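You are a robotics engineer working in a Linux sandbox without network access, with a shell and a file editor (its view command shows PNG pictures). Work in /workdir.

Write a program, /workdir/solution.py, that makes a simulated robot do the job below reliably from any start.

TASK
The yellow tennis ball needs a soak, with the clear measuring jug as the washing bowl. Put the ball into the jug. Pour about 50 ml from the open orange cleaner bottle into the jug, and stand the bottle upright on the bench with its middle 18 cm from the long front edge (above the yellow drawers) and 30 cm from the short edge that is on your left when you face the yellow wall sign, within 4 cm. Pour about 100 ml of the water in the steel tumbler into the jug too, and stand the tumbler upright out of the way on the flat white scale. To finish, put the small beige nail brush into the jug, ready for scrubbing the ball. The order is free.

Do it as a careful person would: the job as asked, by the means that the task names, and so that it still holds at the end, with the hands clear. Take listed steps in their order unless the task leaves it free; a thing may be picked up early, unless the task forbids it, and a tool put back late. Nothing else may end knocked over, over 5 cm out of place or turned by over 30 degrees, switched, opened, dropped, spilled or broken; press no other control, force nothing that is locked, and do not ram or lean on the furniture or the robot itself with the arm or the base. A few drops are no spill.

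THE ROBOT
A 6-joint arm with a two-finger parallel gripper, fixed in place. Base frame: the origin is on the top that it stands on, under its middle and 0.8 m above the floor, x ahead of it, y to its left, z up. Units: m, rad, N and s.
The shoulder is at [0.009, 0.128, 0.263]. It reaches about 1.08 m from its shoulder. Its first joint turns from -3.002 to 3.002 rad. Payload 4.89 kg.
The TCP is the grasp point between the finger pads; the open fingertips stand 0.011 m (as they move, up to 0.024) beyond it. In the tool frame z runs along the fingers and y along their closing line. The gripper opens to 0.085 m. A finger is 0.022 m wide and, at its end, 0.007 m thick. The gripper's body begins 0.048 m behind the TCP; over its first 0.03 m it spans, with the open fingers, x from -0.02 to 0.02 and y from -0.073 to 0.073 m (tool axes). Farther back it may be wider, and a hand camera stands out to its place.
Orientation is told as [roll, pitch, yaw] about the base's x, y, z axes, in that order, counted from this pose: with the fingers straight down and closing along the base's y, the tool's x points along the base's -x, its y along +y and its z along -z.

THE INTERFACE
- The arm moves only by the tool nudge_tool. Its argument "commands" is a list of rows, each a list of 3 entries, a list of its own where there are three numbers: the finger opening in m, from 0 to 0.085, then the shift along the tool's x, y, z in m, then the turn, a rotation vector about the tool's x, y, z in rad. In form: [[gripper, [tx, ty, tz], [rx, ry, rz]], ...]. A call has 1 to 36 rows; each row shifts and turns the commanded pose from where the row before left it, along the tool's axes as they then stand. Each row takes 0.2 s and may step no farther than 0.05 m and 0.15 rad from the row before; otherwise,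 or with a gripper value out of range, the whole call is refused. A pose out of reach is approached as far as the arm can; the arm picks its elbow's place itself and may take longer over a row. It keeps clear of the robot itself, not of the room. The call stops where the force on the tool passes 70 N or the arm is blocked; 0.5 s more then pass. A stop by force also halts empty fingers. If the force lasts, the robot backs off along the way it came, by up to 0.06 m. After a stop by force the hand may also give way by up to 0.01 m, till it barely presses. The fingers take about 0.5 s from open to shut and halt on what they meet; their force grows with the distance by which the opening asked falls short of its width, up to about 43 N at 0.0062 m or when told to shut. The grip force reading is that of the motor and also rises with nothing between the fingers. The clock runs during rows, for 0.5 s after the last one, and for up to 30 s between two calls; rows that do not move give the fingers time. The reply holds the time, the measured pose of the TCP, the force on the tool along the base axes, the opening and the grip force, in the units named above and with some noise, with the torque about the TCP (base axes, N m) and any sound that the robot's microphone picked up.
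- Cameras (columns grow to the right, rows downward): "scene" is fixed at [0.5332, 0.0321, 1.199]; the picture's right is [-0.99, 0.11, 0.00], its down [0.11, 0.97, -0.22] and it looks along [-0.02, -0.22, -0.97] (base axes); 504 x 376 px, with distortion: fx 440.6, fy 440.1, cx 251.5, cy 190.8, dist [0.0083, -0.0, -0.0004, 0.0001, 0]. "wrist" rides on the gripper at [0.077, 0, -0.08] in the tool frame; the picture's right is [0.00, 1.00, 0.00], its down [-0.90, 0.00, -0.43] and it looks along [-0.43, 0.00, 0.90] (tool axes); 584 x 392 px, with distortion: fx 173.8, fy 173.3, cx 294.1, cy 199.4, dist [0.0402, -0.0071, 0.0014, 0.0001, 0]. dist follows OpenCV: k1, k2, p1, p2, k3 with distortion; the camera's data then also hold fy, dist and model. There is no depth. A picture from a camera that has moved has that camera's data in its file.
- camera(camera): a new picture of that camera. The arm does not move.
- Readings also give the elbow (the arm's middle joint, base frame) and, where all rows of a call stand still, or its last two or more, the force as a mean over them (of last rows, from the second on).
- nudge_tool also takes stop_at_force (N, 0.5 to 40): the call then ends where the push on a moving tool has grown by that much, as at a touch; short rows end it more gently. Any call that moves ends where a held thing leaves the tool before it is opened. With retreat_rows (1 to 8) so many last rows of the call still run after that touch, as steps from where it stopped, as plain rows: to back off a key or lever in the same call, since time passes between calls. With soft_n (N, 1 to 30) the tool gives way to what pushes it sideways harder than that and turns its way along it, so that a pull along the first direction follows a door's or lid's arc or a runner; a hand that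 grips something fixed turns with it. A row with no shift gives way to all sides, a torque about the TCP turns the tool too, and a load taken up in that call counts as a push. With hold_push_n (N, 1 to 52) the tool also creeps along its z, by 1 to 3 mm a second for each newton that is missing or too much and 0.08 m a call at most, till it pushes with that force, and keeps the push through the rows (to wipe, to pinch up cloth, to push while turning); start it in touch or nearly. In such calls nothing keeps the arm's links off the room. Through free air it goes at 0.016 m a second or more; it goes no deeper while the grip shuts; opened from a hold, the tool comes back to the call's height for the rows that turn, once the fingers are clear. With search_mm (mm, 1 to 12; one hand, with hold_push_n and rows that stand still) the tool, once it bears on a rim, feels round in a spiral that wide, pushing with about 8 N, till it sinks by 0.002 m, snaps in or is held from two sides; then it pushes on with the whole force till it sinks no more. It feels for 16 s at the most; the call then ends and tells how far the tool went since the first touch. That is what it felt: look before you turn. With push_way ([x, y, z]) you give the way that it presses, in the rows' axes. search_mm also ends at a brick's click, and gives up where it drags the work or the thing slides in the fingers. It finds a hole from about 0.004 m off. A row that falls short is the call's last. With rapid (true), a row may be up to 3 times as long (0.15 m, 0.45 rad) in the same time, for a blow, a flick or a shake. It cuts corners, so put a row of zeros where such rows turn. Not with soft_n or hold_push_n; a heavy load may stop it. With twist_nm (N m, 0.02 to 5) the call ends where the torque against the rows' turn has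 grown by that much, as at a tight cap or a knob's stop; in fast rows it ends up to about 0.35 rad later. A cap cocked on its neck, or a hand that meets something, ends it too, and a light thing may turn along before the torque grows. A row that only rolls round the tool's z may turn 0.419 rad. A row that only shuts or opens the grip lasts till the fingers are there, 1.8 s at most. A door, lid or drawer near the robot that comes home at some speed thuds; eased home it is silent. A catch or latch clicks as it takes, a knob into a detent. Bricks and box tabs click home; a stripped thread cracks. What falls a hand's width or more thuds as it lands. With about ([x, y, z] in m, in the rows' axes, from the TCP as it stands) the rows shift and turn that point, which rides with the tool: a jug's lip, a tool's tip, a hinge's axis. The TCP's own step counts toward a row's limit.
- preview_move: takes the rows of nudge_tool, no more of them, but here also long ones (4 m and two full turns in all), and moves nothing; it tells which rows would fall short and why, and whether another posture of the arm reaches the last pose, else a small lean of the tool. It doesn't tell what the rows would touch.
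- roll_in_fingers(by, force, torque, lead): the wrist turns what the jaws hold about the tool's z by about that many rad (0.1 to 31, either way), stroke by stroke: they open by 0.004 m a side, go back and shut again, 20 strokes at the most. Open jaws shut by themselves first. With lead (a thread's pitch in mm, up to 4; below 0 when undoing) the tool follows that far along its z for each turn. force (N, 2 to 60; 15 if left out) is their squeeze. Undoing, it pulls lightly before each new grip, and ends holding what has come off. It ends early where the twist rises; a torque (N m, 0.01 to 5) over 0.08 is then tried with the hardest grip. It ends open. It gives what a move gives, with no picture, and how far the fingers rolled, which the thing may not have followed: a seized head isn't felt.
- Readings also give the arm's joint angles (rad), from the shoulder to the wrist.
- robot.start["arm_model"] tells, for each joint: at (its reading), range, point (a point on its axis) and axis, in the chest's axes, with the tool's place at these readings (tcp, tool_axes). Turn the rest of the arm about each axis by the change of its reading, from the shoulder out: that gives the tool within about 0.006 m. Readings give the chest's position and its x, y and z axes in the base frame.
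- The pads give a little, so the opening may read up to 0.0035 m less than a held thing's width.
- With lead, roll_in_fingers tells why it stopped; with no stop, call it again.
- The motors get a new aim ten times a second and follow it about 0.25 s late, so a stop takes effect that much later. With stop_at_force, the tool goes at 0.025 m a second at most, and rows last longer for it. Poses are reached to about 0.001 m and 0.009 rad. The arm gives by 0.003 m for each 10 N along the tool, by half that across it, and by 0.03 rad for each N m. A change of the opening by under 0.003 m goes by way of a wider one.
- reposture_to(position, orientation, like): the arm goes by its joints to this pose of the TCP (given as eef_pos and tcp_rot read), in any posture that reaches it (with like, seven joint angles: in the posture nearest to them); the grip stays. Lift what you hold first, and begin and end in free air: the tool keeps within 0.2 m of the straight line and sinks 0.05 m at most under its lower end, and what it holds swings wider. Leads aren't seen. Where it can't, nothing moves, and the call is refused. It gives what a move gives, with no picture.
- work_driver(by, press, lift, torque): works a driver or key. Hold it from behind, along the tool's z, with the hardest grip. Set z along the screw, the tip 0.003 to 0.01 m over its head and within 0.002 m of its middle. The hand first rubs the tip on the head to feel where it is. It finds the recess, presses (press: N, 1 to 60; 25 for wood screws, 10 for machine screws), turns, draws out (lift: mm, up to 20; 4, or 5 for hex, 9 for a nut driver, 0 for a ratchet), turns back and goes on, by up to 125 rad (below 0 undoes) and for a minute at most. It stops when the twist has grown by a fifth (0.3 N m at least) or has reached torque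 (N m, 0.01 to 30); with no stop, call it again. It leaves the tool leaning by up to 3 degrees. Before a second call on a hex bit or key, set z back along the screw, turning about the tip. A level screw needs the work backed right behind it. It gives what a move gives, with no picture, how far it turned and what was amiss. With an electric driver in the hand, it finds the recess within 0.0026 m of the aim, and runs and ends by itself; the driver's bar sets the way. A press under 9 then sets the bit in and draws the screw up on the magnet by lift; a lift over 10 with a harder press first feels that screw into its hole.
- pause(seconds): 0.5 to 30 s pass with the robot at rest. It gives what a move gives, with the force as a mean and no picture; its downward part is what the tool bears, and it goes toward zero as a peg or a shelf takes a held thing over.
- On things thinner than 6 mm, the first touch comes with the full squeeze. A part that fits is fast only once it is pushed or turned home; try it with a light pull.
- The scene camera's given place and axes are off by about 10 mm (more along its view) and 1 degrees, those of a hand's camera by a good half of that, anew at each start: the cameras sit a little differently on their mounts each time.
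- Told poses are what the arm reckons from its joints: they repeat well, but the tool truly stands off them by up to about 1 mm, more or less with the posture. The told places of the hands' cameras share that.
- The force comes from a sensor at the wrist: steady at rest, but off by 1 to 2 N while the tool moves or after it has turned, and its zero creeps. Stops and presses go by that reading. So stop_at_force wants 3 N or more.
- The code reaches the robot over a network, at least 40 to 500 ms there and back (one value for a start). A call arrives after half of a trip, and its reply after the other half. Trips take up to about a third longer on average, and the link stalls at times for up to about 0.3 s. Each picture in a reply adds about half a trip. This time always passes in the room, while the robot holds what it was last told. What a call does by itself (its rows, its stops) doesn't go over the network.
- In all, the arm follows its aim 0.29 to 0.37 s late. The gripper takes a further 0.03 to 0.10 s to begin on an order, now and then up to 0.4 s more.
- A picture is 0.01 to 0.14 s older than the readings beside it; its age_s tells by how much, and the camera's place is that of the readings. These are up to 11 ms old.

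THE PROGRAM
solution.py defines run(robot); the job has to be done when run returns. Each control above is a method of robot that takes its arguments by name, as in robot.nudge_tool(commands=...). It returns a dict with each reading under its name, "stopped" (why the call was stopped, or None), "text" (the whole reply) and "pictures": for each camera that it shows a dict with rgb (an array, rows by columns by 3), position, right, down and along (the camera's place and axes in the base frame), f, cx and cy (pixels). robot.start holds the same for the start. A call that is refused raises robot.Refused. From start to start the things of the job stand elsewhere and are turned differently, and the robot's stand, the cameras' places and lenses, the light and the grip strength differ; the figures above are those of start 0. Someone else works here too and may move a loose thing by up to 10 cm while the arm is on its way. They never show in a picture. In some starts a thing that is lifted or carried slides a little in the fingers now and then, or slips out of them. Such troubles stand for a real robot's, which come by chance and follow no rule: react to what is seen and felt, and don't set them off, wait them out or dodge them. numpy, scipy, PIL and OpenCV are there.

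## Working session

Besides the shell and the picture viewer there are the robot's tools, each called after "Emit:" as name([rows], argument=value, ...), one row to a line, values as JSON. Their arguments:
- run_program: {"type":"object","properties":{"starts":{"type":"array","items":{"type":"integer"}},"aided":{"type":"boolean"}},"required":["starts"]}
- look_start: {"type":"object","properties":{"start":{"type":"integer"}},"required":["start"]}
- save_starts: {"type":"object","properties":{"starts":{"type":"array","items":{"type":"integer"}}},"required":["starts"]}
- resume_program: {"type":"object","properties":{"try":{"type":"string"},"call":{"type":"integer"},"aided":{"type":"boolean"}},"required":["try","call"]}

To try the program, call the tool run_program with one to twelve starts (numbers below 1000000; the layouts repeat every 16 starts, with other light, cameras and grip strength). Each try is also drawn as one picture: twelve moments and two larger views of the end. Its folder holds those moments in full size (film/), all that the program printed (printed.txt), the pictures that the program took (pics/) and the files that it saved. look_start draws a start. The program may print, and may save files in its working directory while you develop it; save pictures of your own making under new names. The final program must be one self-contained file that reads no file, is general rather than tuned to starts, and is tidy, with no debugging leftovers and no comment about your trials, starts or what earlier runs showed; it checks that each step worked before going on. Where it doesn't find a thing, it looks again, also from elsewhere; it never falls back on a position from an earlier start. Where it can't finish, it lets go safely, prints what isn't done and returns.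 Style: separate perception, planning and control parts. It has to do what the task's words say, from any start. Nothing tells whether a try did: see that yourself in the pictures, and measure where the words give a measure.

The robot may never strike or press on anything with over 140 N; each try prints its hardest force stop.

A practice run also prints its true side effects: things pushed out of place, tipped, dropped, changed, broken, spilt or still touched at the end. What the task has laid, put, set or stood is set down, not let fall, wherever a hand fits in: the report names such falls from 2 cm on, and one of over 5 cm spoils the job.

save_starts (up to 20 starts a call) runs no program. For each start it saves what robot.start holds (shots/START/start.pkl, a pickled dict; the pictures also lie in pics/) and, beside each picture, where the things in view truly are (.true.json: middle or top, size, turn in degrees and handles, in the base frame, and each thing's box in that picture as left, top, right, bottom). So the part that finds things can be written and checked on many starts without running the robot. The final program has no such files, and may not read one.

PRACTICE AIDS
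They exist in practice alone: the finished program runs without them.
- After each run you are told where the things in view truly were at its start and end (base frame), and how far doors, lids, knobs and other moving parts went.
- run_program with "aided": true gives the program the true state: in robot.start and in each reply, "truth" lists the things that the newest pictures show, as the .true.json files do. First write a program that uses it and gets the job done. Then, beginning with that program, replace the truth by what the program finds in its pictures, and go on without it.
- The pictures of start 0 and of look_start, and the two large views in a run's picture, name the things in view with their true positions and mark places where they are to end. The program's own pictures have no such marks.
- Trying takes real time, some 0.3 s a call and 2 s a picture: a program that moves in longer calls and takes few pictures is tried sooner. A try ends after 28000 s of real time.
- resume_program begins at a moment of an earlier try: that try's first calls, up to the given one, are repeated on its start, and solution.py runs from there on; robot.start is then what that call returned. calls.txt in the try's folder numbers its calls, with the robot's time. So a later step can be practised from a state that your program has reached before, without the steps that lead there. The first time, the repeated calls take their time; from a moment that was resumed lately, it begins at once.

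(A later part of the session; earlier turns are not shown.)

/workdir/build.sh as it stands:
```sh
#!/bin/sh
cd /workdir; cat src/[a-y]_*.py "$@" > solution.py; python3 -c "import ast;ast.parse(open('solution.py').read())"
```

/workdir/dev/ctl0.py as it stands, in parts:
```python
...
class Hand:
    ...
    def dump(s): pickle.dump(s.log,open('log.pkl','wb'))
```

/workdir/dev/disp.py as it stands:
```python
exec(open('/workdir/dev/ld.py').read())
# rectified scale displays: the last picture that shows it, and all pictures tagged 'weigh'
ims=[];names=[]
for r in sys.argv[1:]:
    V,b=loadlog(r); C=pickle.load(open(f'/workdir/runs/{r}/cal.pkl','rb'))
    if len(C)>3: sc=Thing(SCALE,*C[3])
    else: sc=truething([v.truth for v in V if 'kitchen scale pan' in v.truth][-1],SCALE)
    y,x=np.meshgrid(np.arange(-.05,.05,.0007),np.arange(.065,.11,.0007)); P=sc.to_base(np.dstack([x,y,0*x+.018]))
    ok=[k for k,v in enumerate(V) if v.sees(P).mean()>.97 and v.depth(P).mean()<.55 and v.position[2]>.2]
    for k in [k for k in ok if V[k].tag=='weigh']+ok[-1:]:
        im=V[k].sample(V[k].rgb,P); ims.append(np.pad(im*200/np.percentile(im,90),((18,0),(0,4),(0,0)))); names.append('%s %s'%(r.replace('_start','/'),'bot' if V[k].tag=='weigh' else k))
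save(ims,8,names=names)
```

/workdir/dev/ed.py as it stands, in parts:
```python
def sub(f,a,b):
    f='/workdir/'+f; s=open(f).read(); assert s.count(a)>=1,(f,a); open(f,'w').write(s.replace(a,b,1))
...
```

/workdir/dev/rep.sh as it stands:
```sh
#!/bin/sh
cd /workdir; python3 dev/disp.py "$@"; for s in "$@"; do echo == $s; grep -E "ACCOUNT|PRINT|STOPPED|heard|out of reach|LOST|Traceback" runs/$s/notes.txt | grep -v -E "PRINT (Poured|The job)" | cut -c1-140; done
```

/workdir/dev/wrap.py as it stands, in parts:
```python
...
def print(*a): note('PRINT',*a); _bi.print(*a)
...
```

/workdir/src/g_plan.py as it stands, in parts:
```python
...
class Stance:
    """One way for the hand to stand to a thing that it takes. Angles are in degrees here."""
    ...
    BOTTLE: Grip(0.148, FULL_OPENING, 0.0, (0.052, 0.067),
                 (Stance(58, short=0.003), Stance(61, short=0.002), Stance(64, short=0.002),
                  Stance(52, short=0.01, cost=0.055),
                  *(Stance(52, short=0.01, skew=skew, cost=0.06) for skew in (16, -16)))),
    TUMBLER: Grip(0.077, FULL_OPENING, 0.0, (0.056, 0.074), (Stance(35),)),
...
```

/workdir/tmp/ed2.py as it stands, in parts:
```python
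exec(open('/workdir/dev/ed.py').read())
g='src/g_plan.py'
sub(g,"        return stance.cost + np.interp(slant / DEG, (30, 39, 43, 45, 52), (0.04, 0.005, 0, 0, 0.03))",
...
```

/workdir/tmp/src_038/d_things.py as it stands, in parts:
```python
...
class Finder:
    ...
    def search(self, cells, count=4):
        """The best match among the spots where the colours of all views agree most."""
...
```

View /workdir/runs/038_start113/film.png

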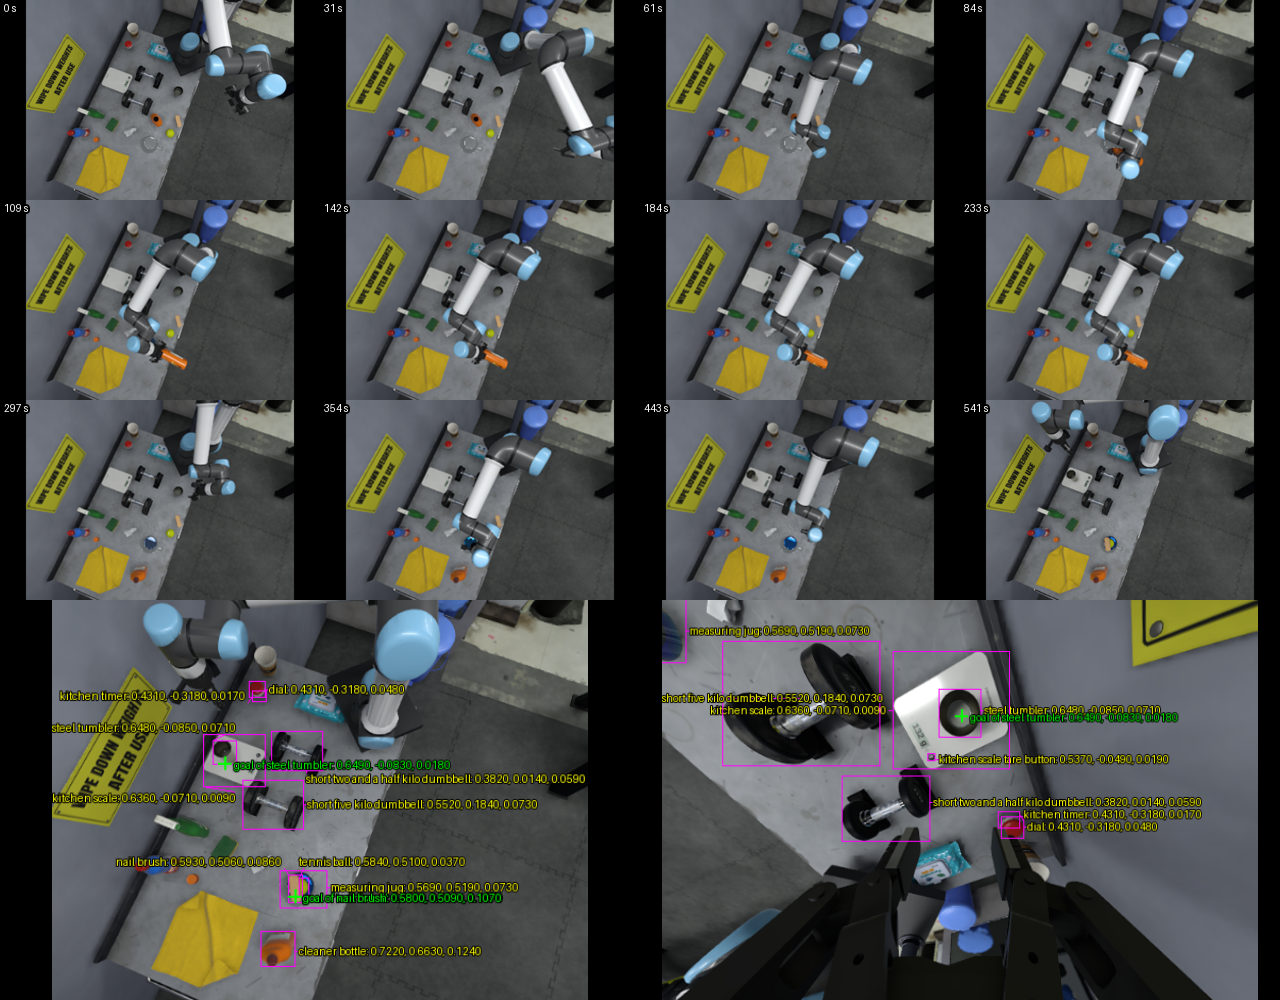

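```bash
cd /workdir && cat > tmp/ed3.py <<'E'
exec(open('/workdir/dev/ed.py').read())
g='src/g_plan.py'
sub(g,"""                 (Stance(58, short=0.003), Stance(61, short=0.002), Stance(64, short=0.002),
                  Stance(52, short=0.01, cost=0.055),
""","""                 (Stance(58, short=0.003), Stance(61, short=0.002),
                  Stance(64, short=0.002, cost=0.01), Stance(52, short=0.01, cost=0.055),
""")
E
python3 tmp/ed3.py; awk 'length>100' src/*.py; for c in "[.087,-.002,-.086]" "[.077,0,-.08]"; do CAM=$c python3 dev/t_plan.py > "tmp/pl_$c.txt" 2>&1 & done; wait; paste <(cut -c1-50 "tmp/pl_[.087,-.002,-.086].txt") <(cut -c1-50 "tmp/pl_[.077,0,-.08].txt"); grep -c FAIL tmp/pl_\[*; ./build.sh dev/weigh.py dev/xw.py dev/wrap.py; cat dev/xw.py | head -20; cat dev/x12.py
```

```text
t0 |bo 270 58 0 3 c33 p270 0.34 s 60 c47 0.34 |tu 	t0 |bo 270 58 0 3 c33 p270 0.34 s 60 c47 0.34 |tu 
t1 |bo 282 64 0 2 c20 p350 0.34 s120 c 6 0.31 |tu 	t1 |bo 282 61 0 2 c20 p310 0.34 s100 c11 0.34 |tu 
t2 |bo 215 61 0 2 c17 p240 0.34 s 70 c59 0.34 |tu 	t2 |bo 215 61 0 2 c17 p240 0.34 s 70 c59 0.34 |tu 
t3 |bo 192 61 0 2 c16 p270 0.34 s 60 c47 0.34 |tu 	t3 |bo 192 61 0 2 c16 p270 0.34 s 60 c47 0.34 |tu 
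t4 |bo 197 61 0 2 c17 p270 0.34 s 60 c48 0.34 |tu 	t4 |bo 197 61 0 2 c17 p270 0.34 s 60 c48 0.34 |tu 
t5 |bo 298 61 0 2 c32 p300 0.34 s 60 c46 0.34 |tu 	t5 |bo 298 61 0 2 c32 p300 0.34 s 60 c46 0.34 |tu 
t6 |bo 211 61 0 2 c17 p270 0.34 s 60 c44 0.34 |tu 	t6 |bo 211 61 0 2 c17 p270 0.34 s 60 c44 0.34 |tu 
t7 |bo 183 61 0 2 c17 p100 0.34 s 60 c42 0.34 |tu 	t7 |bo 183 61 0 2 c17 p100 0.34 s 60 c42 0.34 |tu 
t8 |bo 302 52 0 10 c41 p300 0.34 s 70 c58 0.34 |tu	t8 |bo 302 52 0 10 c41 p300 0.34 s 70 c58 0.34 |tu
t9 |bo  90 64 0 2 c39 p 90 0.34 s 60 c43 0.34 |tu 	t9 |bo  90 61 0 2 c41 p 90 0.34 s 60 c46 0.34 |tu 
10 |bo 270 58 0 3 c33 p270 0.34 s 70 c56 0.34 |tu 	10 |bo 270 58 0 3 c33 p270 0.34 s 70 c56 0.34 |tu 
11 |bo 104 64 0 2 c12 p100 0.34 s 60 c44 0.34 |tu 	11 |bo 104 61 0 2 c12 p100 0.34 s 60 c43 0.34 |tu 
13 |bo 270 58 0 3 c21 p270 0.34 s 60 c46 0.34 |tu 	13 |bo 270 58 0 3 c21 p270 0.34 s 60 c46 0.34 |tu 
14 |bo 270 58 0 3 c33 p270 0.34 s 70 c56 0.34 |tu 	14 |bo 270 58 0 3 c33 p270 0.34 s 70 c56 0.34 |tu 
15 |bo 235 61 0 2 c17 p240 0.34 s 70 c33 0.34 |tu 	15 |bo 235 61 0 2 c17 p240 0.34 s 70 c33 0.34 |tu 
tmp/pl_[.069,0,-.088].txt:0
tmp/pl_[.077,0,-.08].txt:0
tmp/pl_[.08,0,-.07].txt:0
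tmp/pl_[.087,-.002,-.086].txt:0

_pour0 = Job.pour
def _pour(self, dose):
    try: _pour0(self, dose)
    except Failure as e:
        if isinstance(e, Mishap) or dose is not CLEANER: raise
        print('FAILURE', e)
    if dose is CLEANER:
        self.persist(_weigh, self)
Job.pour = _pour


def run(robot):
    job = Job(robot)
    job.persist(job.scout.survey)
    print(job.persist(_weigh, job))
```

Emit:
run_program(starts=[121,123,118,124,125,126])

```text
start 121: the program ran to its end; ended at 822 s after 406 calls; force stops 0; side effects: none; picture: runs/046_start121/film.png
truly, at the start (base frame, m): tennis ball middle [0.528, 0.101, 0.033], turned 157.0 degrees; measuring jug middle [0.77, -0.035, 0.073], turned 90.0 degrees; cleaner bottle middle [0.6, -0.08, 0.124], turned 90.0 degrees; cleaning bench top top [0.58, -0.24, 0.0], turned 90.0 degrees; steel tumbler middle [0.279, 0.051, 0.053], turned 126.0 degrees; kitchen scale pan top [0.4, -0.518, 0.018], turned -180.0 degrees; nail brush middle [0.506, -0.028, 0.017], turned -143.0 degrees; short two and a half kilo dumbbell middle [0.28, -0.26, 0.059], turned -180.0 degrees; kitchen scale tare button middle [0.345, -0.414, 0.019], slid to -0.0 (shut 0.0, open 0.002)
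truly, at the end (base frame, m): tennis ball middle [0.77, -0.049, 0.037], turned 157.0 degrees; measuring jug middle [0.77, -0.035, 0.073], turned 90.0 degrees; cleaner bottle middle [0.976, -0.04, 0.124], turned -109.0 degrees; cleaning bench top top [0.58, -0.24, 0.0], turned 90.0 degrees; steel tumbler middle [0.403, -0.513, 0.071], turned -166.0 degrees; kitchen scale pan top [0.4, -0.518, 0.018], turned 180.0 degrees; nail brush middle [0.77, -0.049, 0.087], turned -140.0 degrees; kitchen scale tare button middle [0.345, -0.414, 0.019], slid to -0.0 (shut 0.0, open 0.002); kitchen scale middle [0.4, -0.5, 0.009], turned 180.0 degrees; short two and a half kilo dumbbell middle [0.28, -0.26, 0.059], turned -180.0 degrees; spray bottle trigger middle [0.72, -0.483, 0.225], turned to -0.0 degrees (shut 0.0, open 20.0); short five kilo dumbbell middle [0.52, -0.26, 0.073], turned -180.0 degrees; dial middle [0.08, -0.53, 0.048], turned to 0.0 degrees (shut 0.0, open 355.0)
truly, parts that move: kitchen scale tare button slides from 0 (shut) to 2 (open) mm: -0 at the start, -0 to -0 on the way, -0 at the end; dial turns from 0 (shut) to 355 (open) degrees: 0 at the start, 0 to 0 on the way, 0 at the end; bench wipes pack lid turns from 0 (shut) to 150 (open) degrees: -0 at the start, -0 to -0 on the way, -0 at the end; spray bottle trigger turns from 0 (shut) to 20 (open) degrees: -0 at the start, -0 to -0 on the way, -0 at the end; middle bench drawer slides from 0 (shut) to 360 (open) mm: 0 at the start, 0 to 0 on the way, 0 at the end; left bench drawer slides from 0 (shut) to 360 (open) mm: 0 at the start, 0 to 0 on the way, 0 at the end; right bench drawer slides from 0 (shut) to 360 (open) mm: 0 at the start, 0 to 0 on the way, 0 at the end
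Trying again, since the cleaner does not show in the bottle.
Poured about 50 ml of cleaner, as gauged.
Poured about 94 ml of water, as gauged.
The job is done.

start 123: the program ran to its end; ended at 827 s after 410 calls; force stops 0; side effects: none; picture: runs/046_start123/film.png
truly, at the start (base frame, m): tennis ball middle [0.782, 0.11, 0.033], turned 16.0 degrees; measuring jug middle [0.771, -0.055, 0.073], turned 32.0 degrees; cleaner bottle middle [0.585, -0.08, 0.124], turned 104.0 degrees; cleaning bench top top [0.58, -0.24, 0.0], turned 90.0 degrees; steel tumbler middle [0.375, 0.047, 0.053], turned 173.0 degrees; kitchen scale pan top [0.4, -0.518, 0.018], turned -180.0 degrees; nail brush middle [0.601, 0.063, 0.017], turned 174.0 degrees; short five kilo dumbbell middle [0.52, -0.26, 0.073], turned -180.0 degrees
truly, at the end (base frame, m): tennis ball middle [0.759, -0.062, 0.037], turned 16.0 degrees; measuring jug middle [0.771, -0.055, 0.073], turned 32.0 degrees; cleaner bottle middle [0.976, -0.041, 0.124], turned -118.0 degrees; cleaning bench top top [0.58, -0.24, 0.0], turned 90.0 degrees; steel tumbler middle [0.402, -0.513, 0.071], turned -48.0 degrees; kitchen scale pan top [0.4, -0.518, 0.018], turned -180.0 degrees; nail brush middle [0.76, -0.062, 0.087], turned 170.0 degrees; kitchen scale tare button middle [0.345, -0.414, 0.019], slid to -0.0 (shut 0.0, open 0.002); kitchen scale middle [0.4, -0.5, 0.009], turned -180.0 degrees; short two and a half kilo dumbbell middle [0.28, -0.26, 0.059], turned -180.0 degrees; dial middle [0.08, -0.53, 0.048], turned to 0.0 degrees (shut 0.0, open 355.0); short five kilo dumbbell middle [0.52, -0.26, 0.073], turned -180.0 degrees; kitchen timer middle [0.08, -0.53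, 0.017], turned -180.0 degrees
truly, parts that move: kitchen scale tare button slides from 0 (shut) to 2 (open) mm: -0 at the start, -0 to -0 on the way, -0 at the end; dial turns from 0 (shut) to 355 (open) degrees: 0 at the start, 0 to 0 on the way, 0 at the end; bench wipes pack lid turns from 0 (shut) to 150 (open) degrees: -0 at the start, -0 to -0 on the way, -0 at the end; spray bottle trigger turns from 0 (shut) to 20 (open) degrees: -0 at the start, -0 to -0 on the way, -0 at the end; middle bench drawer slides from 0 (shut) to 360 (open) mm: 0 at the start, 0 to 0 on the way, 0 at the end; left bench drawer slides from 0 (shut) to 360 (open) mm: 0 at the start, 0 to 0 on the way, 0 at the end; right bench drawer slides from 0 (shut) to 360 (open) mm: 0 at the start, 0 to 0 on the way, 0 at the end
Trying again, since the bottle has to be turned before it can be poured.
Poured about 55 ml of cleaner, as gauged.
Poured about 97 ml of water, as gauged.
Trying again, since the brush does not show where it was.
The job is done.

start 118: the program ran to its end; ended at 1020 s after 466 calls; force stops 0; side effects: none; picture: runs/046_start118/film.png
truly, at the start (base frame, m): tennis ball middle [0.599, 0.073, 0.033], turned -124.0 degrees; measuring jug middle [0.77, -0.035, 0.073], turned 90.0 degrees; cleaner bottle middle [0.588, -0.053, 0.124], turned -149.0 degrees; cleaning bench top top [0.58, -0.24, 0.0], turned 90.0 degrees; steel tumbler middle [0.458, -0.071, 0.053], turned 80.0 degrees; kitchen scale pan top [0.4, -0.518, 0.018], turned -180.0 degrees; nail brush middle [0.433, 0.113, 0.017], turned -153.0 degrees; short five kilo dumbbell middle [0.52, -0.26, 0.073], turned -180.0 degrees
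truly, at the end (base frame, m): tennis ball middle [0.768, -0.049, 0.037], turned -124.0 degrees; measuring jug middle [0.77, -0.035, 0.073], turned 90.0 degrees; cleaner bottle middle [0.977, -0.042, 0.124], turned 60.0 degrees; cleaning bench top top [0.58, -0.24, 0.0], turned 90.0 degrees; steel tumbler middle [0.401, -0.514, 0.071], turned 79.0 degrees; kitchen scale pan top [0.4, -0.518, 0.018], turned -180.0 degrees; nail brush middle [0.773, -0.048, 0.087], turned -150.0 degrees; kitchen scale tare button middle [0.345, -0.414, 0.019], slid to -0.0 (shut 0.0, open 0.002); kitchen scale middle [0.4, -0.5, 0.009], turned -180.0 degrees; short two and a half kilo dumbbell middle [0.28, -0.26, 0.059], turned -180.0 degrees; spray bottle trigger middle [0.72, -0.483, 0.225], turned to -0.0 degrees (shut 0.0, open 20.0); short five kilo dumbbell middle [0.52, -0.26, 0.073], turned -180.0 degrees; dial middle [0.08, -0.53, 0.048], turned to 0.0 degrees (shut 0.0, open 355.0)
truly, parts that move: kitchen scale tare button slides from 0 (shut) to 2 (open) mm: -0 at the start, -0 to -0 on the way, -0 at the end; dial turns from 0 (shut) to 355 (open) degrees: 0 at the start, 0 to 0 on the way, 0 at the end; bench wipes pack lid turns from 0 (shut) to 150 (open) degrees: -0 at the start, -0 to -0 on the way, -0 at the end; spray bottle trigger turns from 0 (shut) to 20 (open) degrees: -0 at the start, -0 to -0 on the way, -0 at the end; middle bench drawer slides from 0 (shut) to 360 (open) mm: 0 at the start, 0 to 0 on the way, 0 at the end; left bench drawer slides from 0 (shut) to 360 (open) mm: 0 at the start, 0 to 0 on the way, 0 at the end; right bench drawer slides from 0 (shut) to 360 (open) mm: 0 at the start, 0 to 0 on the way, 0 at the end
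Trying again, since the cleaner does not show in the bottle.
Poured about 49 ml of cleaner, as gauged.
Poured about 99 ml of water, as gauged.
Trying again, since the fingers missed the ball.
Trying again, since the ball slipped out of the fingers.
Trying again, since stopped in row 12: the held thing left the tool; the commanded pose is now the measured one.
Trying again, since the arm fell short.
The job is done.

start 124: the program ran to its end; ended at 670 s after 350 calls; force stops 0; side effects: none; picture: runs/046_start124/film.png
truly, at the start (base frame, m): tennis ball middle [0.581, 0.077, 0.033], turned 50.0 degrees; measuring jug middle [0.77, -0.035, 0.073], turned 90.0 degrees; cleaner bottle middle [0.6, -0.08, 0.124], turned 90.0 degrees; cleaning bench top top [0.58, -0.24, 0.0], turned 90.0 degrees; steel tumbler middle [0.406, -0.015, 0.053], turned -149.0 degrees; kitchen scale pan top [0.4, -0.518, 0.018], turned -180.0 degrees; nail brush middle [0.513, -0.047, 0.017], turned -77.0 degrees; spray bottle trigger middle [0.72, -0.483, 0.225], turned to -0.0 degrees (shut 0.0, open 20.0); short five kilo dumbbell middle [0.52, -0.26, 0.073], turned -180.0 degrees; short two and a half kilo dumbbell middle [0.28, -0.26, 0.059], turned -180.0 degrees; kitchen scale tare button middle [0.345, -0.414, 0.019], slid to -0.0 (shut 0.0, open 0.002)
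truly, at the end (base frame, m): tennis ball middle [0.77, -0.052, 0.037], turned 50.0 degrees; measuring jug middle [0.77, -0.035, 0.073], turned 90.0 degrees; cleaner bottle middle [0.977, -0.04, 0.124], turned -121.0 degrees; cleaning bench top top [0.58, -0.24, 0.0], turned 90.0 degrees; steel tumbler middle [0.4, -0.515, 0.071], turned 12.0 degrees; kitchen scale pan top [0.4, -0.518, 0.018], turned -180.0 degrees; nail brush middle [0.771, -0.05, 0.087], turned -80.0 degrees; kitchen scale tare button middle [0.345, -0.414, 0.019], slid to -0.0 (shut 0.0, open 0.002); kitchen scale middle [0.4, -0.5, 0.009], turned -180.0 degrees; short two and a half kilo dumbbell middle [0.28, -0.26, 0.059], turned -180.0 degrees; short five kilo dumbbell middle [0.52, -0.26, 0.073], turned -180.0 degrees; dial middle [0.08, -0.53, 0.048], turned to 0.0 degrees (shut 0.0, open 355.0)
truly, parts that move: spray bottle trigger turns from 0 (shut) to 20 (open) degrees: -0 at the start, -0 to -0 on the way, -0 at the end; kitchen scale tare button slides from 0 (shut) to 2 (open) mm: -0 at the start, -0 to -0 on the way, -0 at the end; dial turns from 0 (shut) to 355 (open) degrees: 0 at the start, 0 to 0 on the way, 0 at the end; bench wipes pack lid turns from 0 (shut) to 150 (open) degrees: -0 at the start, -0 to -0 on the way, -0 at the end
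Poured about 61 ml of cleaner, as gauged.
Trying again, since the tumbler has slid in the fingers.
Poured about 94 ml of water, as gauged.
The job is done.

start 125: the program ran to its end; ended at 932 s after 421 calls; force stops 0; side effects: none; picture: runs/046_start125/film.png
truly, at the start (base frame, m): tennis ball middle [0.6, 0.064, 0.033], turned 138.0 degrees; measuring jug middle [0.755, -0.047, 0.073], turned -93.0 degrees; cleaner bottle middle [0.6, -0.08, 0.124], turned 90.0 degrees; cleaning bench top top [0.58, -0.24, 0.0], turned 90.0 degrees; steel tumbler middle [0.298, -0.11, 0.053], turned -107.0 degrees; kitchen scale pan top [0.4, -0.518, 0.018], turned -180.0 degrees; nail brush middle [0.43, 0.078, 0.017], turned 47.0 degrees
truly, at the end (base frame, m): tennis ball middle [0.755, -0.033, 0.037], turned 137.0 degrees; measuring jug middle [0.755, -0.047, 0.073], turned -93.0 degrees; cleaner bottle middle [0.981, -0.039, 0.124], turned -125.0 degrees; cleaning bench top top [0.58, -0.24, 0.0], turned 90.0 degrees; steel tumbler middle [0.402, -0.516, 0.071], turned -101.0 degrees; kitchen scale pan top [0.4, -0.518, 0.018], turned -180.0 degrees; nail brush middle [0.752, -0.034, 0.087], turned 51.0 degrees; kitchen scale tare button middle [0.345, -0.414, 0.019], slid to -0.0 (shut 0.0, open 0.002); kitchen scale middle [0.4, -0.5, 0.009], turned -180.0 degrees; short two and a half kilo dumbbell middle [0.28, -0.26, 0.059], turned -180.0 degrees; short five kilo dumbbell middle [0.52, -0.26, 0.073], turned -180.0 degrees; dial middle [0.08, -0.53, 0.048], turned to 0.0 degrees (shut 0.0, open 355.0)
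truly, parts that move: kitchen scale tare button slides from 0 (shut) to 2 (open) mm: -0 at the start, -0 to -0 on the way, -0 at the end; bench wipes pack lid turns from 0 (shut) to 150 (open) degrees: -0 at the start, -0 to -0 on the way, -0 at the end; spray bottle trigger turns from 0 (shut) to 20 (open) degrees: -0 at the start, -0 to -0 on the way, -0 at the end; dial turns from 0 (shut) to 355 (open) degrees: 0 at the start, 0 to 0 on the way, 0 at the end
Poured about 53 ml of cleaner, as gauged.
Trying again, since the bottle hangs by its end.
Trying again, since the bottle does not show where it was.
Poured about 103 ml of water, as gauged.
The job is done.

start 126: the program ran to its end; ended at 916 s after 479 calls; force stops 0; side effects: none; picture: runs/046_start126/film.png
truly, at the start (base frame, m): tennis ball middle [0.599, -0.186, 0.033], turned -118.0 degrees; measuring jug middle [0.72, -0.035, 0.073], turned 90.0 degrees; cleaner bottle middle [0.55, -0.08, 0.124], turned 90.0 degrees; cleaning bench top top [0.53, -0.24, 0.0], turned 90.0 degrees; steel tumbler middle [0.424, -0.073, 0.053], turned -43.0 degrees; kitchen scale pan top [0.35, -0.518, 0.018], turned -180.0 degrees; nail brush middle [0.473, 0.036, 0.017], turned -135.0 degrees; spray bottle trigger middle [0.67, -0.483, 0.225], turned to -0.0 degrees (shut 0.0, open 20.0); short five kilo dumbbell middle [0.47, -0.26, 0.073], turned -180.0 degrees
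truly, at the end (base frame, m): tennis ball middle [0.718, -0.047, 0.037], turned -107.0 degrees; measuring jug middle [0.72, -0.036, 0.073], turned 91.0 degrees; cleaner bottle middle [0.925, -0.044, 0.124], turned -123.0 degrees; cleaning bench top top [0.53, -0.24, 0.0], turned 90.0 degrees; steel tumbler middle [0.351, -0.515, 0.071], turned -43.0 degrees; kitchen scale pan top [0.35, -0.518, 0.018], turned -180.0 degrees; nail brush middle [0.716, -0.056, 0.087], turned -79.0 degrees; kitchen scale tare button middle [0.295, -0.414, 0.019], slid to -0.0 (shut 0.0, open 0.002); kitchen scale middle [0.35, -0.5, 0.009], turned -180.0 degrees; short two and a half kilo dumbbell middle [0.23, -0.26, 0.059], turned -180.0 degrees; dial middle [0.03, -0.53, 0.048], turned to 0.0 degrees (shut 0.0, open 355.0); short five kilo dumbbell middle [0.47, -0.26, 0.073], turned -180.0 degrees; kitchen timer middle [0.03, -0.53, 0.017], turned -180.0 degrees
truly, parts that move: spray bottle trigger turns from 0 (shut) to 20 (open) degrees: -0 at the start, -0 to -0 on the way, -0 at the end; kitchen scale tare button slides from 0 (shut) to 2 (open) mm: -0 at the start, -0 to -0 on the way, -0 at the end; middle bench drawer slides from 0 (shut) to 360 (open) mm: 0 at the start, 0 to 0 on the way, 0 at the end; dial turns from 0 (shut) to 355 (open) degrees: 0 at the start, 0 to 0 on the way, 0 at the end; left bench drawer slides from 0 (shut) to 360 (open) mm: 0 at the start, 0 to 0 on the way, 0 at the end; right bench drawer slides from 0 (shut) to 360 (open) mm: 0 at the start, 0 to 0 on the way, 0 at the end
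Trying again, since the jug does not show where it was.
Trying again, since the cleaner does not show in the bottle.
Trying again, since the cleaner cannot be gauged.
Poured about 48 ml of cleaner, as gauged.
Poured about 101 ml of water, as gauged.
Trying again, since the jug does not show where it was.
The job is done.
```

```bash
cd /workdir && ./build.sh; R=$(ls runs | tail -1 | cut -c1-3); dev/rep.sh $(ls runs | grep "^${R}_"); for s in $(ls runs | grep "^${R}_"); do grep -E "grasp bottle" runs/$s/notes.txt | cut -c1-70; done
```

```text
== 046_start118
131.8 c59 #27 PRINT Trying again, since the cleaner does not show in the bottle.
229.1 c109 #46 ACCOUNT cleaner [378.7 386.7 388.2 384.  388.9] full 386 left 386
287.0 c137 #59 ACCOUNT cleaner [368.4 370.8 371.6 378.1 379. ] tilt 93.29 left 375 surplus -4.92 poured 11.5
345.4 c165 #72 ACCOUNT cleaner [359.9 363.  366.  359.1 365.8] tilt 94.03 left 361 surplus 0.263 poured 24.8
403.6 c193 #85 ACCOUNT cleaner [348.7 346.2 343.4 347.7 345.4] tilt 94.46 left 347 surplus -3.55 poured 39.4
461.6 c221 #98 ACCOUNT cleaner [337.6 332.5 331.1 342.3 337.6] tilt 94.70 left 338 surplus -7.03 poured 48.7
651.5 c299 #126 ACCOUNT water [159.7 160.4 165. ] full 160 left 160
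684.8 c315 #133 ACCOUNT water [73.4 74.5 75.7] tilt 67.50 left 73.9 surplus 1.72 poured 86.1
718.9 c331 #140 ACCOUNT water [61.4 60.7 61.6] tilt 69.75 left 61.5 surplus 1.48 poured 98.5
795.5 c363 #151 PRINT Trying again, since the fingers missed the ball.
839.2 c388 #163 STOPPED stopped in row 12: the held thing left the tool; the commanded pose is [596.8  75.9  56. ] [-1.6  1.3  1.9]
841.0 c389 #163 PRINT Trying again, since the ball slipped out of the fingers.
895.1 c417 #175 STOPPED stopped in row 12: the held thing left the tool; the commanded pose is [594.9  76.5  53.2] [-0.3 -0.2 -0.4]
899.7 c419 #175 PRINT Trying again, since stopped in row 12: the held thing left the tool; the commanded pose is now the measured one.
911.8 c421 #175 PRINT Trying again, since the arm fell short.
== 046_start121
125.8 c60 #27 PRINT Trying again, since the cleaner does not show in the bottle.
221.7 c111 #46 ACCOUNT cleaner [387.4 386.2 386.8 392.3 389.8] full 387 left 387
273.2 c139 #59 ACCOUNT cleaner [369.3 370.  375.6 377.4 375.9] tilt 93.65 left 373 surplus 2.45 poured 14
324.6 c167 #72 ACCOUNT cleaner [355.5 360.4 356.6 363.7 359.7] tilt 94.32 left 358 surplus 4.06 poured 29
376.4 c195 #85 ACCOUNT cleaner [345.  350.9 344.5 355.6 354. ] tilt 94.49 left 352 surplus 2.67 poured 34.8
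426.2 c222 #98 ACCOUNT cleaner [335.5 330.6 338.2 332.4 340. ] tilt 94.75 left 337 surplus -6.35 poured 50.3
603.8 c299 #126 ACCOUNT water [157.3 159.2 155.8] full 157 left 157
631.8 c315 #133 ACCOUNT water [67.4 70.  72.1] tilt 66.84 left 71 surplus -4.93 poured 85.5
660.8 c331 #140 ACCOUNT water [59.8 62.3 63.4] tilt 68.26 left 62.7 surplus -5.34 poured 93.8
== 046_start123
 79.0 c37 #17 PRINT Trying again, since the bottle has to be turned before it can be poured.
171.5 c88 #36 ACCOUNT cleaner [382.1 377.5 379.  382.9 383. ] full 382 left 382
224.9 c116 #49 ACCOUNT cleaner [365.2 363.4 366.5 371.7 368.4] tilt 93.75 left 367 surplus -0.864 poured 15.2
278.0 c144 #62 ACCOUNT cleaner [348.6 348.6 350.  351.  352.2] tilt 94.25 left 350 surplus -5.33 poured 32
331.1 c172 #75 ACCOUNT cleaner [335.7 339.9 335.9 338.9 344.3] tilt 94.68 left 339 surplus -5.7 poured 43.2
384.0 c200 #88 ACCOUNT cleaner [325.6 326.3 320.9 329.9 329.3] tilt 94.94 left 328 surplus -10.8 poured 54.7
565.6 c279 #116 ACCOUNT water [153.8 154.  149.8] full 154 left 154
594.6 c295 #123 ACCOUNT water [67.6 68.6 68.9] tilt 67.36 left 68.7 surplus -4.29 poured 85.2
624.4 c311 #130 ACCOUNT water [56.8 57.  58.1] tilt 69.40 left 57.3 surplus -4.6 poured 96.6
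741.5 c365 #149 PRINT Trying again, since the brush does not show where it was.
== 046_start124
104.8 c58 #27 ACCOUNT cleaner [378.9 385.6 383.7 388.1 385.1] full 385 left 385
153.8 c86 #40 ACCOUNT cleaner [361.1 360.8 361.7 362.6 363.1] tilt 93.73 left 362 surplus -6.52 poured 23.2
202.8 c114 #53 ACCOUNT cleaner [332.9 345.4 344.  342.2 348.9] tilt 94.42 left 345 surplus -7.03 poured 40.8
251.4 c142 #66 ACCOUNT cleaner [327.1 322.4 324.9 321.6 323.8] tilt 94.51 left 324 surplus -24.9 poured 61
313.7 c171 #76 out of reach, approached as far as the arm can: row 5 (row 5: the arm would meet the robot's body; short by 0.004 m and 0.0 r
315.3 c172 #76 out of reach, approached as far as the arm can: row 1 (row 1: the arm would meet the robot's body; short by 0.007 m and 0.017
413.1 c220 #94 ACCOUNT water [158.6 159.  155.5] full 157 left 157
424.6 c223 #95 PRINT Trying again, since the tumbler has slid in the fingers.
496.0 c260 #108 ACCOUNT water [ 98.5  99.7 101.1] full 157 left 100
523.5 c276 #115 ACCOUNT water [62.8 62.4] tilt 69.17 left 62.8 surplus -0.284 poured 94.3
== 046_start125
122.8 c58 #27 ACCOUNT cleaner [384.7 384.7 385.2 386.4 388.9] full 386 left 386
181.2 c86 #40 ACCOUNT cleaner [364.1 366.  364.4 371.5 369.2] tilt 93.57 left 368 surplus -5.08 poured 18
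239.7 c114 #53 ACCOUNT cleaner [350.6 350.7 352.6 353.7 354.2] tilt 93.96 left 353 surplus -9.87 poured 32.4
298.2 c142 #66 ACCOUNT cleaner [333.4 339.4 342.2 341.7 344.2] tilt 94.14 left 342 surplus -16.5 poured 43.7
356.5 c170 #79 ACCOUNT cleaner [328.9 331.2 330.1 333.5 334.3] tilt 94.12 left 332 surplus -26.6 poured 53.2
437.7 c203 #90 PRINT Trying again, since the bottle hangs by its end.
443.8 c205 #90 track lean 58.0 tilt 0.4 [ -3.8   0.6 147.4] None LOST
445.8 c206 #90 track lean 58.0 tilt 0.4 [ -3.8   0.6 147.4] None LOST
448.1 c207 #90 track lean 58.0 tilt 0.2 [ -3.8   0.6 147.4] None LOST
469.7 c215 #91 PRINT Trying again, since the bottle does not show where it was.
653.5 c298 #127 ACCOUNT water [162.1 162.1 155.7] full 159 left 159
686.5 c314 #134 ACCOUNT water [71.6 74.3 72. ] tilt 67.07 left 73.1 surplus -1.49 poured 85.8
721.9 c330 #141 ACCOUNT water [67.  68.3 67.9] tilt 68.96 left 67.4 surplus 3.19 poured 91.5
757.7 c346 #148 ACCOUNT water [55.4 55.9 55.2] tilt 70.15 left 55.7 surplus -2.24 poured 103
== 046_start126
 91.5 c43 #19 PRINT Trying again, since the jug does not show where it was.
161.8 c80 #36 PRINT Trying again, since the cleaner does not show in the bottle.
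255.8 c131 #55 ACCOUNT cleaner [393.5 387.7 387.  390.3 390.4] full 389 left 389
304.6 c159 #68 ACCOUNT cleaner [372.8 372.4 375.6 376.4 376.4] tilt 93.82 left 374 surplus 7.8 poured 14.8
369.6 c200 #87 ACCOUNT cleaner [] tilt 83.45 left 354 surplus 7.8 poured 35.1
380.4 c202 #87 PRINT Trying again, since the cleaner cannot be gauged.
463.0 c252 #106 ACCOUNT cleaner [358.2 351.8 352.  351.  356. ] full 389 left 353
512.2 c280 #119 ACCOUNT cleaner [341.6 334.  340.7 339.4 341.1] tilt 94.53 left 341 surplus -7.95 poured 48.1
674.1 c357 #147 ACCOUNT water [163.3 160.2] full 160 left 160
702.3 c373 #154 ACCOUNT water [79.2 78.3 75.6] tilt 68.21 left 77 surplus 8.65 poured 83.2
730.7 c389 #161 ACCOUNT water [59.3 58.9 55.7] tilt 70.88 left 59.1 surplus 4.97 poured 101
850.1 c448 #181 PRINT Trying again, since the jug does not show where it was.
 43.6 c22 #11 grasp bottle [213.1  61.    0. ] [  1.7   1.1 148. ]
167.2 c74 #30 grasp bottle [310.  61.   0.] [ -1.3   1.5 148. ]
514.8 c241 #104 grasp bottle [250.  61.   0.] [  0.7   1.9 148. ]
 44.5 c23 #11 grasp bottle [89.4 64.   0. ] [ -0.  -2. 148.]
158.6 c75 #30 grasp bottle [310.  64.   0.] [ -1.3   1.5 148. ]
491.0 c244 #104 grasp bottle [-30.  64.   0.] [ -1.7   1.  148. ]
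 44.6 c23 #11 grasp bottle [280.8  52.    0. ] [ -1.9   9.8 148. ]
112.7 c52 #20 grasp bottle [310.  61.   0.] [ -1.3   1.5 148. ]
448.5 c222 #94 grasp bottle [-30.  64.   0.] [ -1.7   1.  148. ]
 42.5 c23 #11 grasp bottle [269.4  58.    0. ] [  0.   3. 148.]
298.0 c162 #72 grasp bottle [220.  58.   0.] [  2.3   1.9 148. ]
 49.1 c23 #11 grasp bottle [269.9  58.    0. ] [  0.   3. 148.]
408.2 c190 #85 grasp bottle [220.  58.   0.] [  2.3   1.9 148. ]
465.1 c212 #90 grasp bottle [220.  58.   0.] [  2.3   1.9 148. ]
516.6 c241 #105 grasp bottle [219.6  58.    0. ] [  2.3   1.9 148. ]
 41.3 c23 #11 grasp bottle [269.5  58.    0. ] [  0.   3. 148.]
203.8 c96 #39 grasp bottle [300.  61.   0.] [ -1.    1.7 148. ]
411.4 c217 #90 grasp bottle [300.  61.   0.] [ -1.    1.7 148. ]
558.4 c300 #125 grasp bottle [250.  61.   0.] [  0.7   1.9 148. ]
```

View /workdir/tmp/a.png

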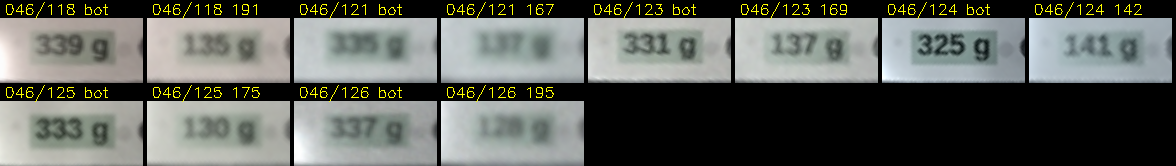

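```bash
cd /workdir && grep -E "track|ran|ACCOUNT" runs/046_start124/notes.txt | sed -n 4,66p | cut -c1-110; echo; grep -E "track|ran|ACCOUNT|PRINT" runs/046_start126/notes.txt | awk '$1>300 && $1<400' | cut -c1-110
```

```text
 88.3 c42 #19 track lean 57.4 tilt 49.8 [ -2.8   1.4 150.1] None 
 90.5 c44 #20 track lean 57.5 tilt 56.1 [ -2.8   1.4 150.1] None 
 92.7 c46 #21 track lean 57.5 tilt 62.4 [ -2.7   1.4 150.1] None 
 95.6 c48 #22 track lean 57.5 tilt 75.9 [ -2.8   1.4 150.1] None 
 97.7 c50 #23 track lean 57.4 tilt 81.7 [ -2.8   1.4 150.2] 379 
 99.5 c52 #24 track lean 57.4 tilt 83.1 [ -2.8   1.4 150.2] 386 
101.2 c54 #25 track lean 57.4 tilt 84.0 [ -2.8   1.4 150.1] 384 
103.0 c56 #26 track lean 57.4 tilt 85.2 [ -2.8   1.4 150.1] 388 
104.8 c58 #27 track lean 57.4 tilt 85.7 [ -2.8   1.4 150.1] 385 
104.8 c58 #27 ACCOUNT cleaner [378.9 385.6 383.7 388.1 385.1] full 385 left 385
106.5 c60 #28 track lean 57.5 tilt 85.8 [ -2.8   1.4 150.1] 385 
111.4 c63 #29 track lean 57.8 tilt 94.2 [ -2.2   1.5 150.1] None 
114.2 c65 #30 track lean 57.8 tilt 94.2 [ -2.3   1.5 150.1] None 
117.9 c67 #31 track lean 57.8 tilt 94.1 [ -2.3   1.5 150.1] None 
122.6 c69 #32 track lean 57.8 tilt 94.1 [ -2.3   1.5 150.1] None 
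129.3 c71 #33 track lean 57.7 tilt 94.1 [ -2.3   1.5 150.1] None 
138.0 c73 #34 track lean 57.8 tilt 94.1 [ -2.3   1.5 150.1] None 
138.0 c73 #34 ran 270 aim 93.86 got 94.13
144.8 c76 #35 track lean 57.4 tilt 77.9 [ -2.9   1.5 150.1] None 
146.9 c78 #36 track lean 57.4 tilt 83.1 [ -2.9   1.4 150.2] 361 
148.6 c80 #37 track lean 57.3 tilt 83.9 [ -2.9   1.4 150.2] 361 
150.3 c82 #38 track lean 57.4 tilt 85.0 [ -2.8   1.4 150.1] 362 
152.1 c84 #39 track lean 57.4 tilt 86.2 [ -2.8   1.4 150.1] 363 
153.8 c86 #40 track lean 57.4 tilt 86.6 [ -2.9   1.4 150.1] 363 
153.8 c86 #40 ACCOUNT cleaner [361.1 360.8 361.7 362.6 363.1] tilt 93.73 left 362 surplus -6.52 poured 23.2
155.5 c88 #41 track lean 57.4 tilt 86.7 [ -2.8   1.4 150.1] 364 
160.4 c91 #42 track lean 57.7 tilt 94.8 [ -2.3   1.5 150.1] None 
163.1 c93 #43 track lean 57.7 tilt 94.8 [ -2.3   1.5 150.1] None 
166.8 c95 #44 track lean 57.7 tilt 94.8 [ -2.2   1.5 150.1] None 
171.8 c97 #45 track lean 57.7 tilt 94.8 [ -2.2   1.4 150.1] None 
178.4 c99 #46 track lean 57.7 tilt 94.8 [ -2.2   1.4 150. ] None 
187.2 c101 #47 track lean 57.7 tilt 94.9 [ -2.2   1.4 150. ] None 
187.2 c101 #47 ran 270 aim 94.46 got 94.85
193.8 c104 #48 track lean 57.3 tilt 77.5 [ -2.9   1.4 150. ] None 
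195.9 c106 #49 track lean 57.3 tilt 83.1 [ -2.9   1.4 150.1] 333 
197.7 c108 #50 track lean 57.3 tilt 83.9 [ -2.9   1.4 150.1] 345 
199.4 c110 #51 track lean 57.3 tilt 84.9 [ -2.9   1.4 150.1] 344 
201.1 c112 #52 track lean 57.3 tilt 86.0 [ -2.9   1.4 150. ] 342 
202.8 c114 #53 track lean 57.3 tilt 87.2 [ -2.8   1.4 150. ] 349 
202.8 c114 #53 ACCOUNT cleaner [332.9 345.4 344.  342.2 348.9] tilt 94.42 left 345 surplus -7.03 poured 40.8
204.5 c116 #54 track lean 57.3 tilt 86.9 [ -2.9   1.4 150. ] 349 
209.5 c119 #55 track lean 57.7 tilt 95.0 [ -2.2   1.4 150. ] None 
212.2 c121 #56 track lean 57.6 tilt 94.9 [ -2.3   1.4 150. ] None 
215.9 c123 #57 track lean 57.6 tilt 94.9 [ -2.3   1.4 149.9] None 
220.6 c125 #58 track lean 57.6 tilt 94.9 [ -2.3   1.4 149.9] None 
227.3 c127 #59 track lean 57.6 tilt 94.9 [ -2.3   1.4 149.9] None 
236.0 c129 #60 track lean 57.6 tilt 94.9 [ -2.3   1.4 149.9] None 
236.0 c129 #60 ran 270 aim 94.76 got 94.89
242.7 c132 #61 track lean 57.2 tilt 77.7 [ -2.9   1.4 149.9] None 
244.7 c134 #62 track lean 57.2 tilt 82.9 [ -2.9   1.4 149.9] 327 
246.4 c136 #63 track lean 57.2 tilt 84.1 [ -2.9   1.4 149.9] 322 
248.1 c138 #64 track lean 57.2 tilt 84.7 [ -2.9   1.4 149.9] 325 
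249.8 c140 #65 track lean 57.2 tilt 86.1 [ -2.8   1.4 149.9] 322 
251.4 c142 #66 track lean 57.2 tilt 86.9 [ -2.9   1.4 149.9] 324 
251.4 c142 #66 ACCOUNT cleaner [327.1 322.4 324.9 321.6 323.8] tilt 94.51 left 324 surplus -24.9 poured 61
272.4 c148 #67 track lean 57.2 tilt 0.1 [ -2.8   1.4 149.8] None 
275.3 c150 #68 track lean 57.2 tilt 0.1 [ -2.9   1.4 149.8] None 
277.6 c152 #69 track lean 57.2 tilt 0.2 [ -2.9   1.4 149.8] None 
315.3 c173 #77 track lean 58.0 tilt 0.3 [ -7.6   2.  153.3] None 
343.9 c181 #78 track lean 57.6 tilt 0.6 [ -7.8   1.7 158.8] None 
346.8 c183 #79 track lean 57.5 tilt 0.3 [ -7.9   1.7 158.8] None 
349.1 c185 #80 track lean 57.5 tilt 0.5 [ -7.8   1.7 158.8] None 
389.9 c208 #89 track lean 35.0 tilt 0.1 [-0.7  1.4 76.3] None 

301.2 c155 #66 track lean 60.7 tilt 85.0 [ -2.8   0.9 153.6] 376 
302.9 c157 #67 track lean 60.7 tilt 85.9 [ -3.    0.9 153.6] 376 
304.6 c159 #68 track lean 60.6 tilt 87.2 [ -3.    0.9 153.6] 376 
304.6 c159 #68 ACCOUNT cleaner [372.8 372.4 375.6 376.4 376.4] tilt 93.82 left 374 surplus 7.8 poured 14.8
306.3 c161 #69 track lean 60.7 tilt 86.7 [ -2.9   0.9 153.6] 373 
311.2 c164 #70 track lean 60.8 tilt 94.8 [ -2.7   0.9 153.6] None 
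314.0 c166 #71 track lean 60.8 tilt 94.7 [ -2.7   0.9 153.6] None 
317.8 c168 #72 track lean 60.9 tilt 94.8 [ -2.6   0.9 153.6] None 
322.5 c170 #73 track lean 60.8 tilt 94.7 [ -2.7   0.9 153.6] None 
329.3 c172 #74 track lean 60.7 tilt 94.6 [ -2.8   0.9 153.6] None 
338.1 c174 #75 track lean 60.7 tilt 94.6 [ -2.8   0.8 153.6] None 
338.1 c174 #75 ran 300 aim 94.64 got 94.59
344.7 c177 #76 track lean 56.0 tilt 73.4 [ -2.    0.8 154. ] None 
347.3 c179 #77 track lean 55.5 tilt 82.3 [ -2.8   0.8 154. ] None 
348.9 c181 #78 track lean 55.5 tilt 84.1 [ -2.8   0.8 154. ] None 
350.6 c183 #79 track lean 55.5 tilt 85.1 [ -2.8   0.8 154. ] None 
352.3 c185 #80 track lean 49.0 tilt 79.3 [ -2.8   0.8 154.6] None 
354.7 c187 #81 track lean 49.5 tilt 87.5 [ -2.3   0.9 154.5] None 
360.8 c190 #82 track lean 49.0 tilt 77.8 [ -2.9   0.8 154.6] None 
362.8 c192 #83 track lean 48.8 tilt 82.6 [ -3.1   0.8 154.5] None 
364.6 c194 #84 track lean 49.0 tilt 84.1 [ -2.9   0.8 154.5] None 
366.3 c196 #85 track lean 48.9 tilt 85.0 [ -3.    0.8 154.5] None 
368.0 c198 #86 track lean 49.2 tilt 86.2 [ -2.7   0.8 154.5] None 
369.6 c200 #87 track lean 49.5 tilt 87.2 [ -2.3   0.9 154.5] None 
369.6 c200 #87 ACCOUNT cleaner [] tilt 83.45 left 354 surplus 7.8 poured 35.1
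380.4 c202 #87 PRINT Trying again, since the cleaner cannot be gauged.
389.4 c207 #88 track lean 50.3 tilt 0.5 [ -1.4   0.9 154.4] None 
392.3 c209 #89 track lean 50.2 tilt 0.1 [ -1.4   0.9 154.4] None 
394.6 c211 #90 track lean 50.1 tilt 0.3 [ -1.7   0.9 154.4] None 
```

```bash
cd /workdir && cat > tmp/t_goes.py <<'E'
import glob,re,pickle,numpy as np
S=[]
for f in sorted(glob.glob('/workdir/runs/0*/notes.txt')):
    if int(f.split('/')[-2][:3])<20: continue
    seq=None; tr=[]
    for l in open(f):
        t=l.split()
        if not t or not re.match(r'[\d.]+$',t[0]): continue
        m=re.search(r'track lean [-\d.]+ tilt ([\d.]+)',l)
        if m and float(m[1])>90: tr.append((float(t[0]),float(m[1])))
        m=re.search(r'ACCOUNT cleaner \[(.*)\] (full|tilt)',l)
        if m:
            A=[float(x) for x in m[1].split()]
            if m[2]=='full': seq=dict(run=f.split('/')[-2],A=[A],go=[]); S.append(seq)
            elif seq and tr: seq['A'].append(A); seq['go'].append((np.median([x[1] for x in tr[-5:]]),tr[-1][0]-tr[0][0]+2.2,len(tr)))
            tr=[]
S=[s for s in S if s['go']]
for s in S: print(s['run'],' '.join(['%.0f'%np.median(s['A'][0]) if s['A'][0] else '--']+['(%.1f %.0fs) %s'%(g[0],g[1],'%.0f'%np.median(a) if a else '--') for g,a in zip(s['go'],s['A'][1:])]))
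pickle.dump(S,open('/workdir/tmp/goes.pkl','wb'))
E
python3 tmp/t_goes.py; cat dev/weights.py | head -30
```

```text
028_start15 376 (94.9 29s) 345 (95.5 29s) 325
028_start17 391 (94.1 29s) 369 (95.0 29s) 344
028_start18 386 (94.6 31s) 352 (95.2 31s) 338
028_start20 388 (94.3 29s) 363 (95.1 28s) 343 (95.2 29s) 331
028_start21 393 (94.3 29s) 356 (94.6 29s) 344
028_start24 390 (94.3 29s) 355 (94.6 29s) 339
028_start26 390 (94.1 29s) 367 (95.2 29s) 345
028_start9 388 (94.4 30s) 365 (95.2 30s) 336
030_start33 -- (94.6 33s) -- (95.0 29s) --
030_start35 -- (94.7 31s) -- (95.3 32s) --
030_start38 -- (94.6 30s) -- (94.9 30s) --
030_start42 -- (94.6 30s) -- (94.9 30s) --
031_start34 378 (94.8 29s) 302
031_start36 382 (94.4 31s) 348 (95.0 31s) 331
031_start40 380 (94.4 30s) -- (94.8 29s) -- (95.1 30s) --
031_start43 387 (94.3 32s) 363 (95.4 32s) 338
031_start44 381 (94.6 30s) 342 (94.9 30s) 335
031_start45 391 (94.4 32s) 373 (95.5 32s) 352 (96.0 32s) 331
031_start47 386 (94.4 31s) 343 (94.6 31s) 328
031_start51 383 (94.5 33s) 339
032_start13 381 (93.9 29s) 359 (94.4 60s) 328
032_start15 381 (94.0 29s) 395 (94.6 29s) 367 (95.2 29s) 347 (95.6 29s) 295
032_start18 386 (93.7 31s) 368 (94.5 31s) 346 (94.5 31s) 335
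032_start34 392 (93.6 29s) 427 (95.1 33s) -- (96.1 29s) -- (96.2 29s) --
032_start40 377 (94.3 29s) 359 (95.3 30s) 380 (96.0 29s) 361 (96.6 29s) 320
032_start44 390 (93.6 30s) 374 (94.3 30s) 360 (94.7 30s) 343
032_start45 387 (93.7 32s) 364 (94.3 32s) 352 (94.7 40s) 340
032_start47 386 (93.7 31s) 364 (94.2 31s) 352 (94.7 31s) 392 (95.4 31s) 357 (95.8 31s) 304
033_start13 386 (94.0 29s) 364 (94.7 29s) 347 (94.8 29s) 337
033_start15 380 (94.5 29s) 350 (94.8 30s) --
033_start15 342 (94.3 29s) 333
033_start33 383 (94.4 30s) --
033_start33 348 (94.5 29s) 338
033_start34 383 (94.1 29s) 366 (95.0 29s) 346 (95.4 29s) 320
033_start35 382 (94.1 32s) 368 (94.7 31s) 344 (94.8 31s) 331
033_start40 380 (93.7 30s) 372 (94.1 30s) 356 (94.6 30s) 341 (94.7 30s) 332
033_start47 386 (94.1 31s) 369 (94.4 31s) 355 (94.8 31s) 341 (94.7 32s) 334
033_start9 389 (94.1 30s) 372 (94.3 30s) 356 (94.6 30s) 345 (94.6 30s) 338
037_start13 381 (94.2 29s) 369 (94.7 29s) 352 (95.3 29s) 331
037_start7 382 (94.1 32s) 367 (94.5 32s) 353 (94.7 33s) 340 (94.7 32s) 331
037_start9 387 (93.9 30s) 374 (94.4 30s) 364 (95.2 30s) 348 (95.7 30s) 330
046_start118 387 (93.6 32s) 372 (94.2 33s) 363 (94.7 32s) 346 (95.0 32s) 338
046_start121 387 (94.2 30s) 376 (94.8 30s) 360 (94.9 30s) 351 (95.4 30s) 336
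046_start123 382 (94.1 30s) 366 (94.6 30s) 350 (95.1 30s) 339 (95.4 30s) 326
046_start124 385 (94.1 29s) 362 (94.8 29s) 344 (94.9 29s) 324
046_start125 385 (93.7 33s) 366 (94.3 33s) 353 (94.4 33s) 342 (94.4 33s) 331
046_start126 390 (94.0 29s) 376 (94.7 29s) --
046_start126 352 (94.6 29s) 341
W.update({'032_start47':305,'032_start34':264,'032_start40':299,'032_start45':334,'032_start44':337,'032_start15':299,'032_start13':331,'032_start18':337})
```

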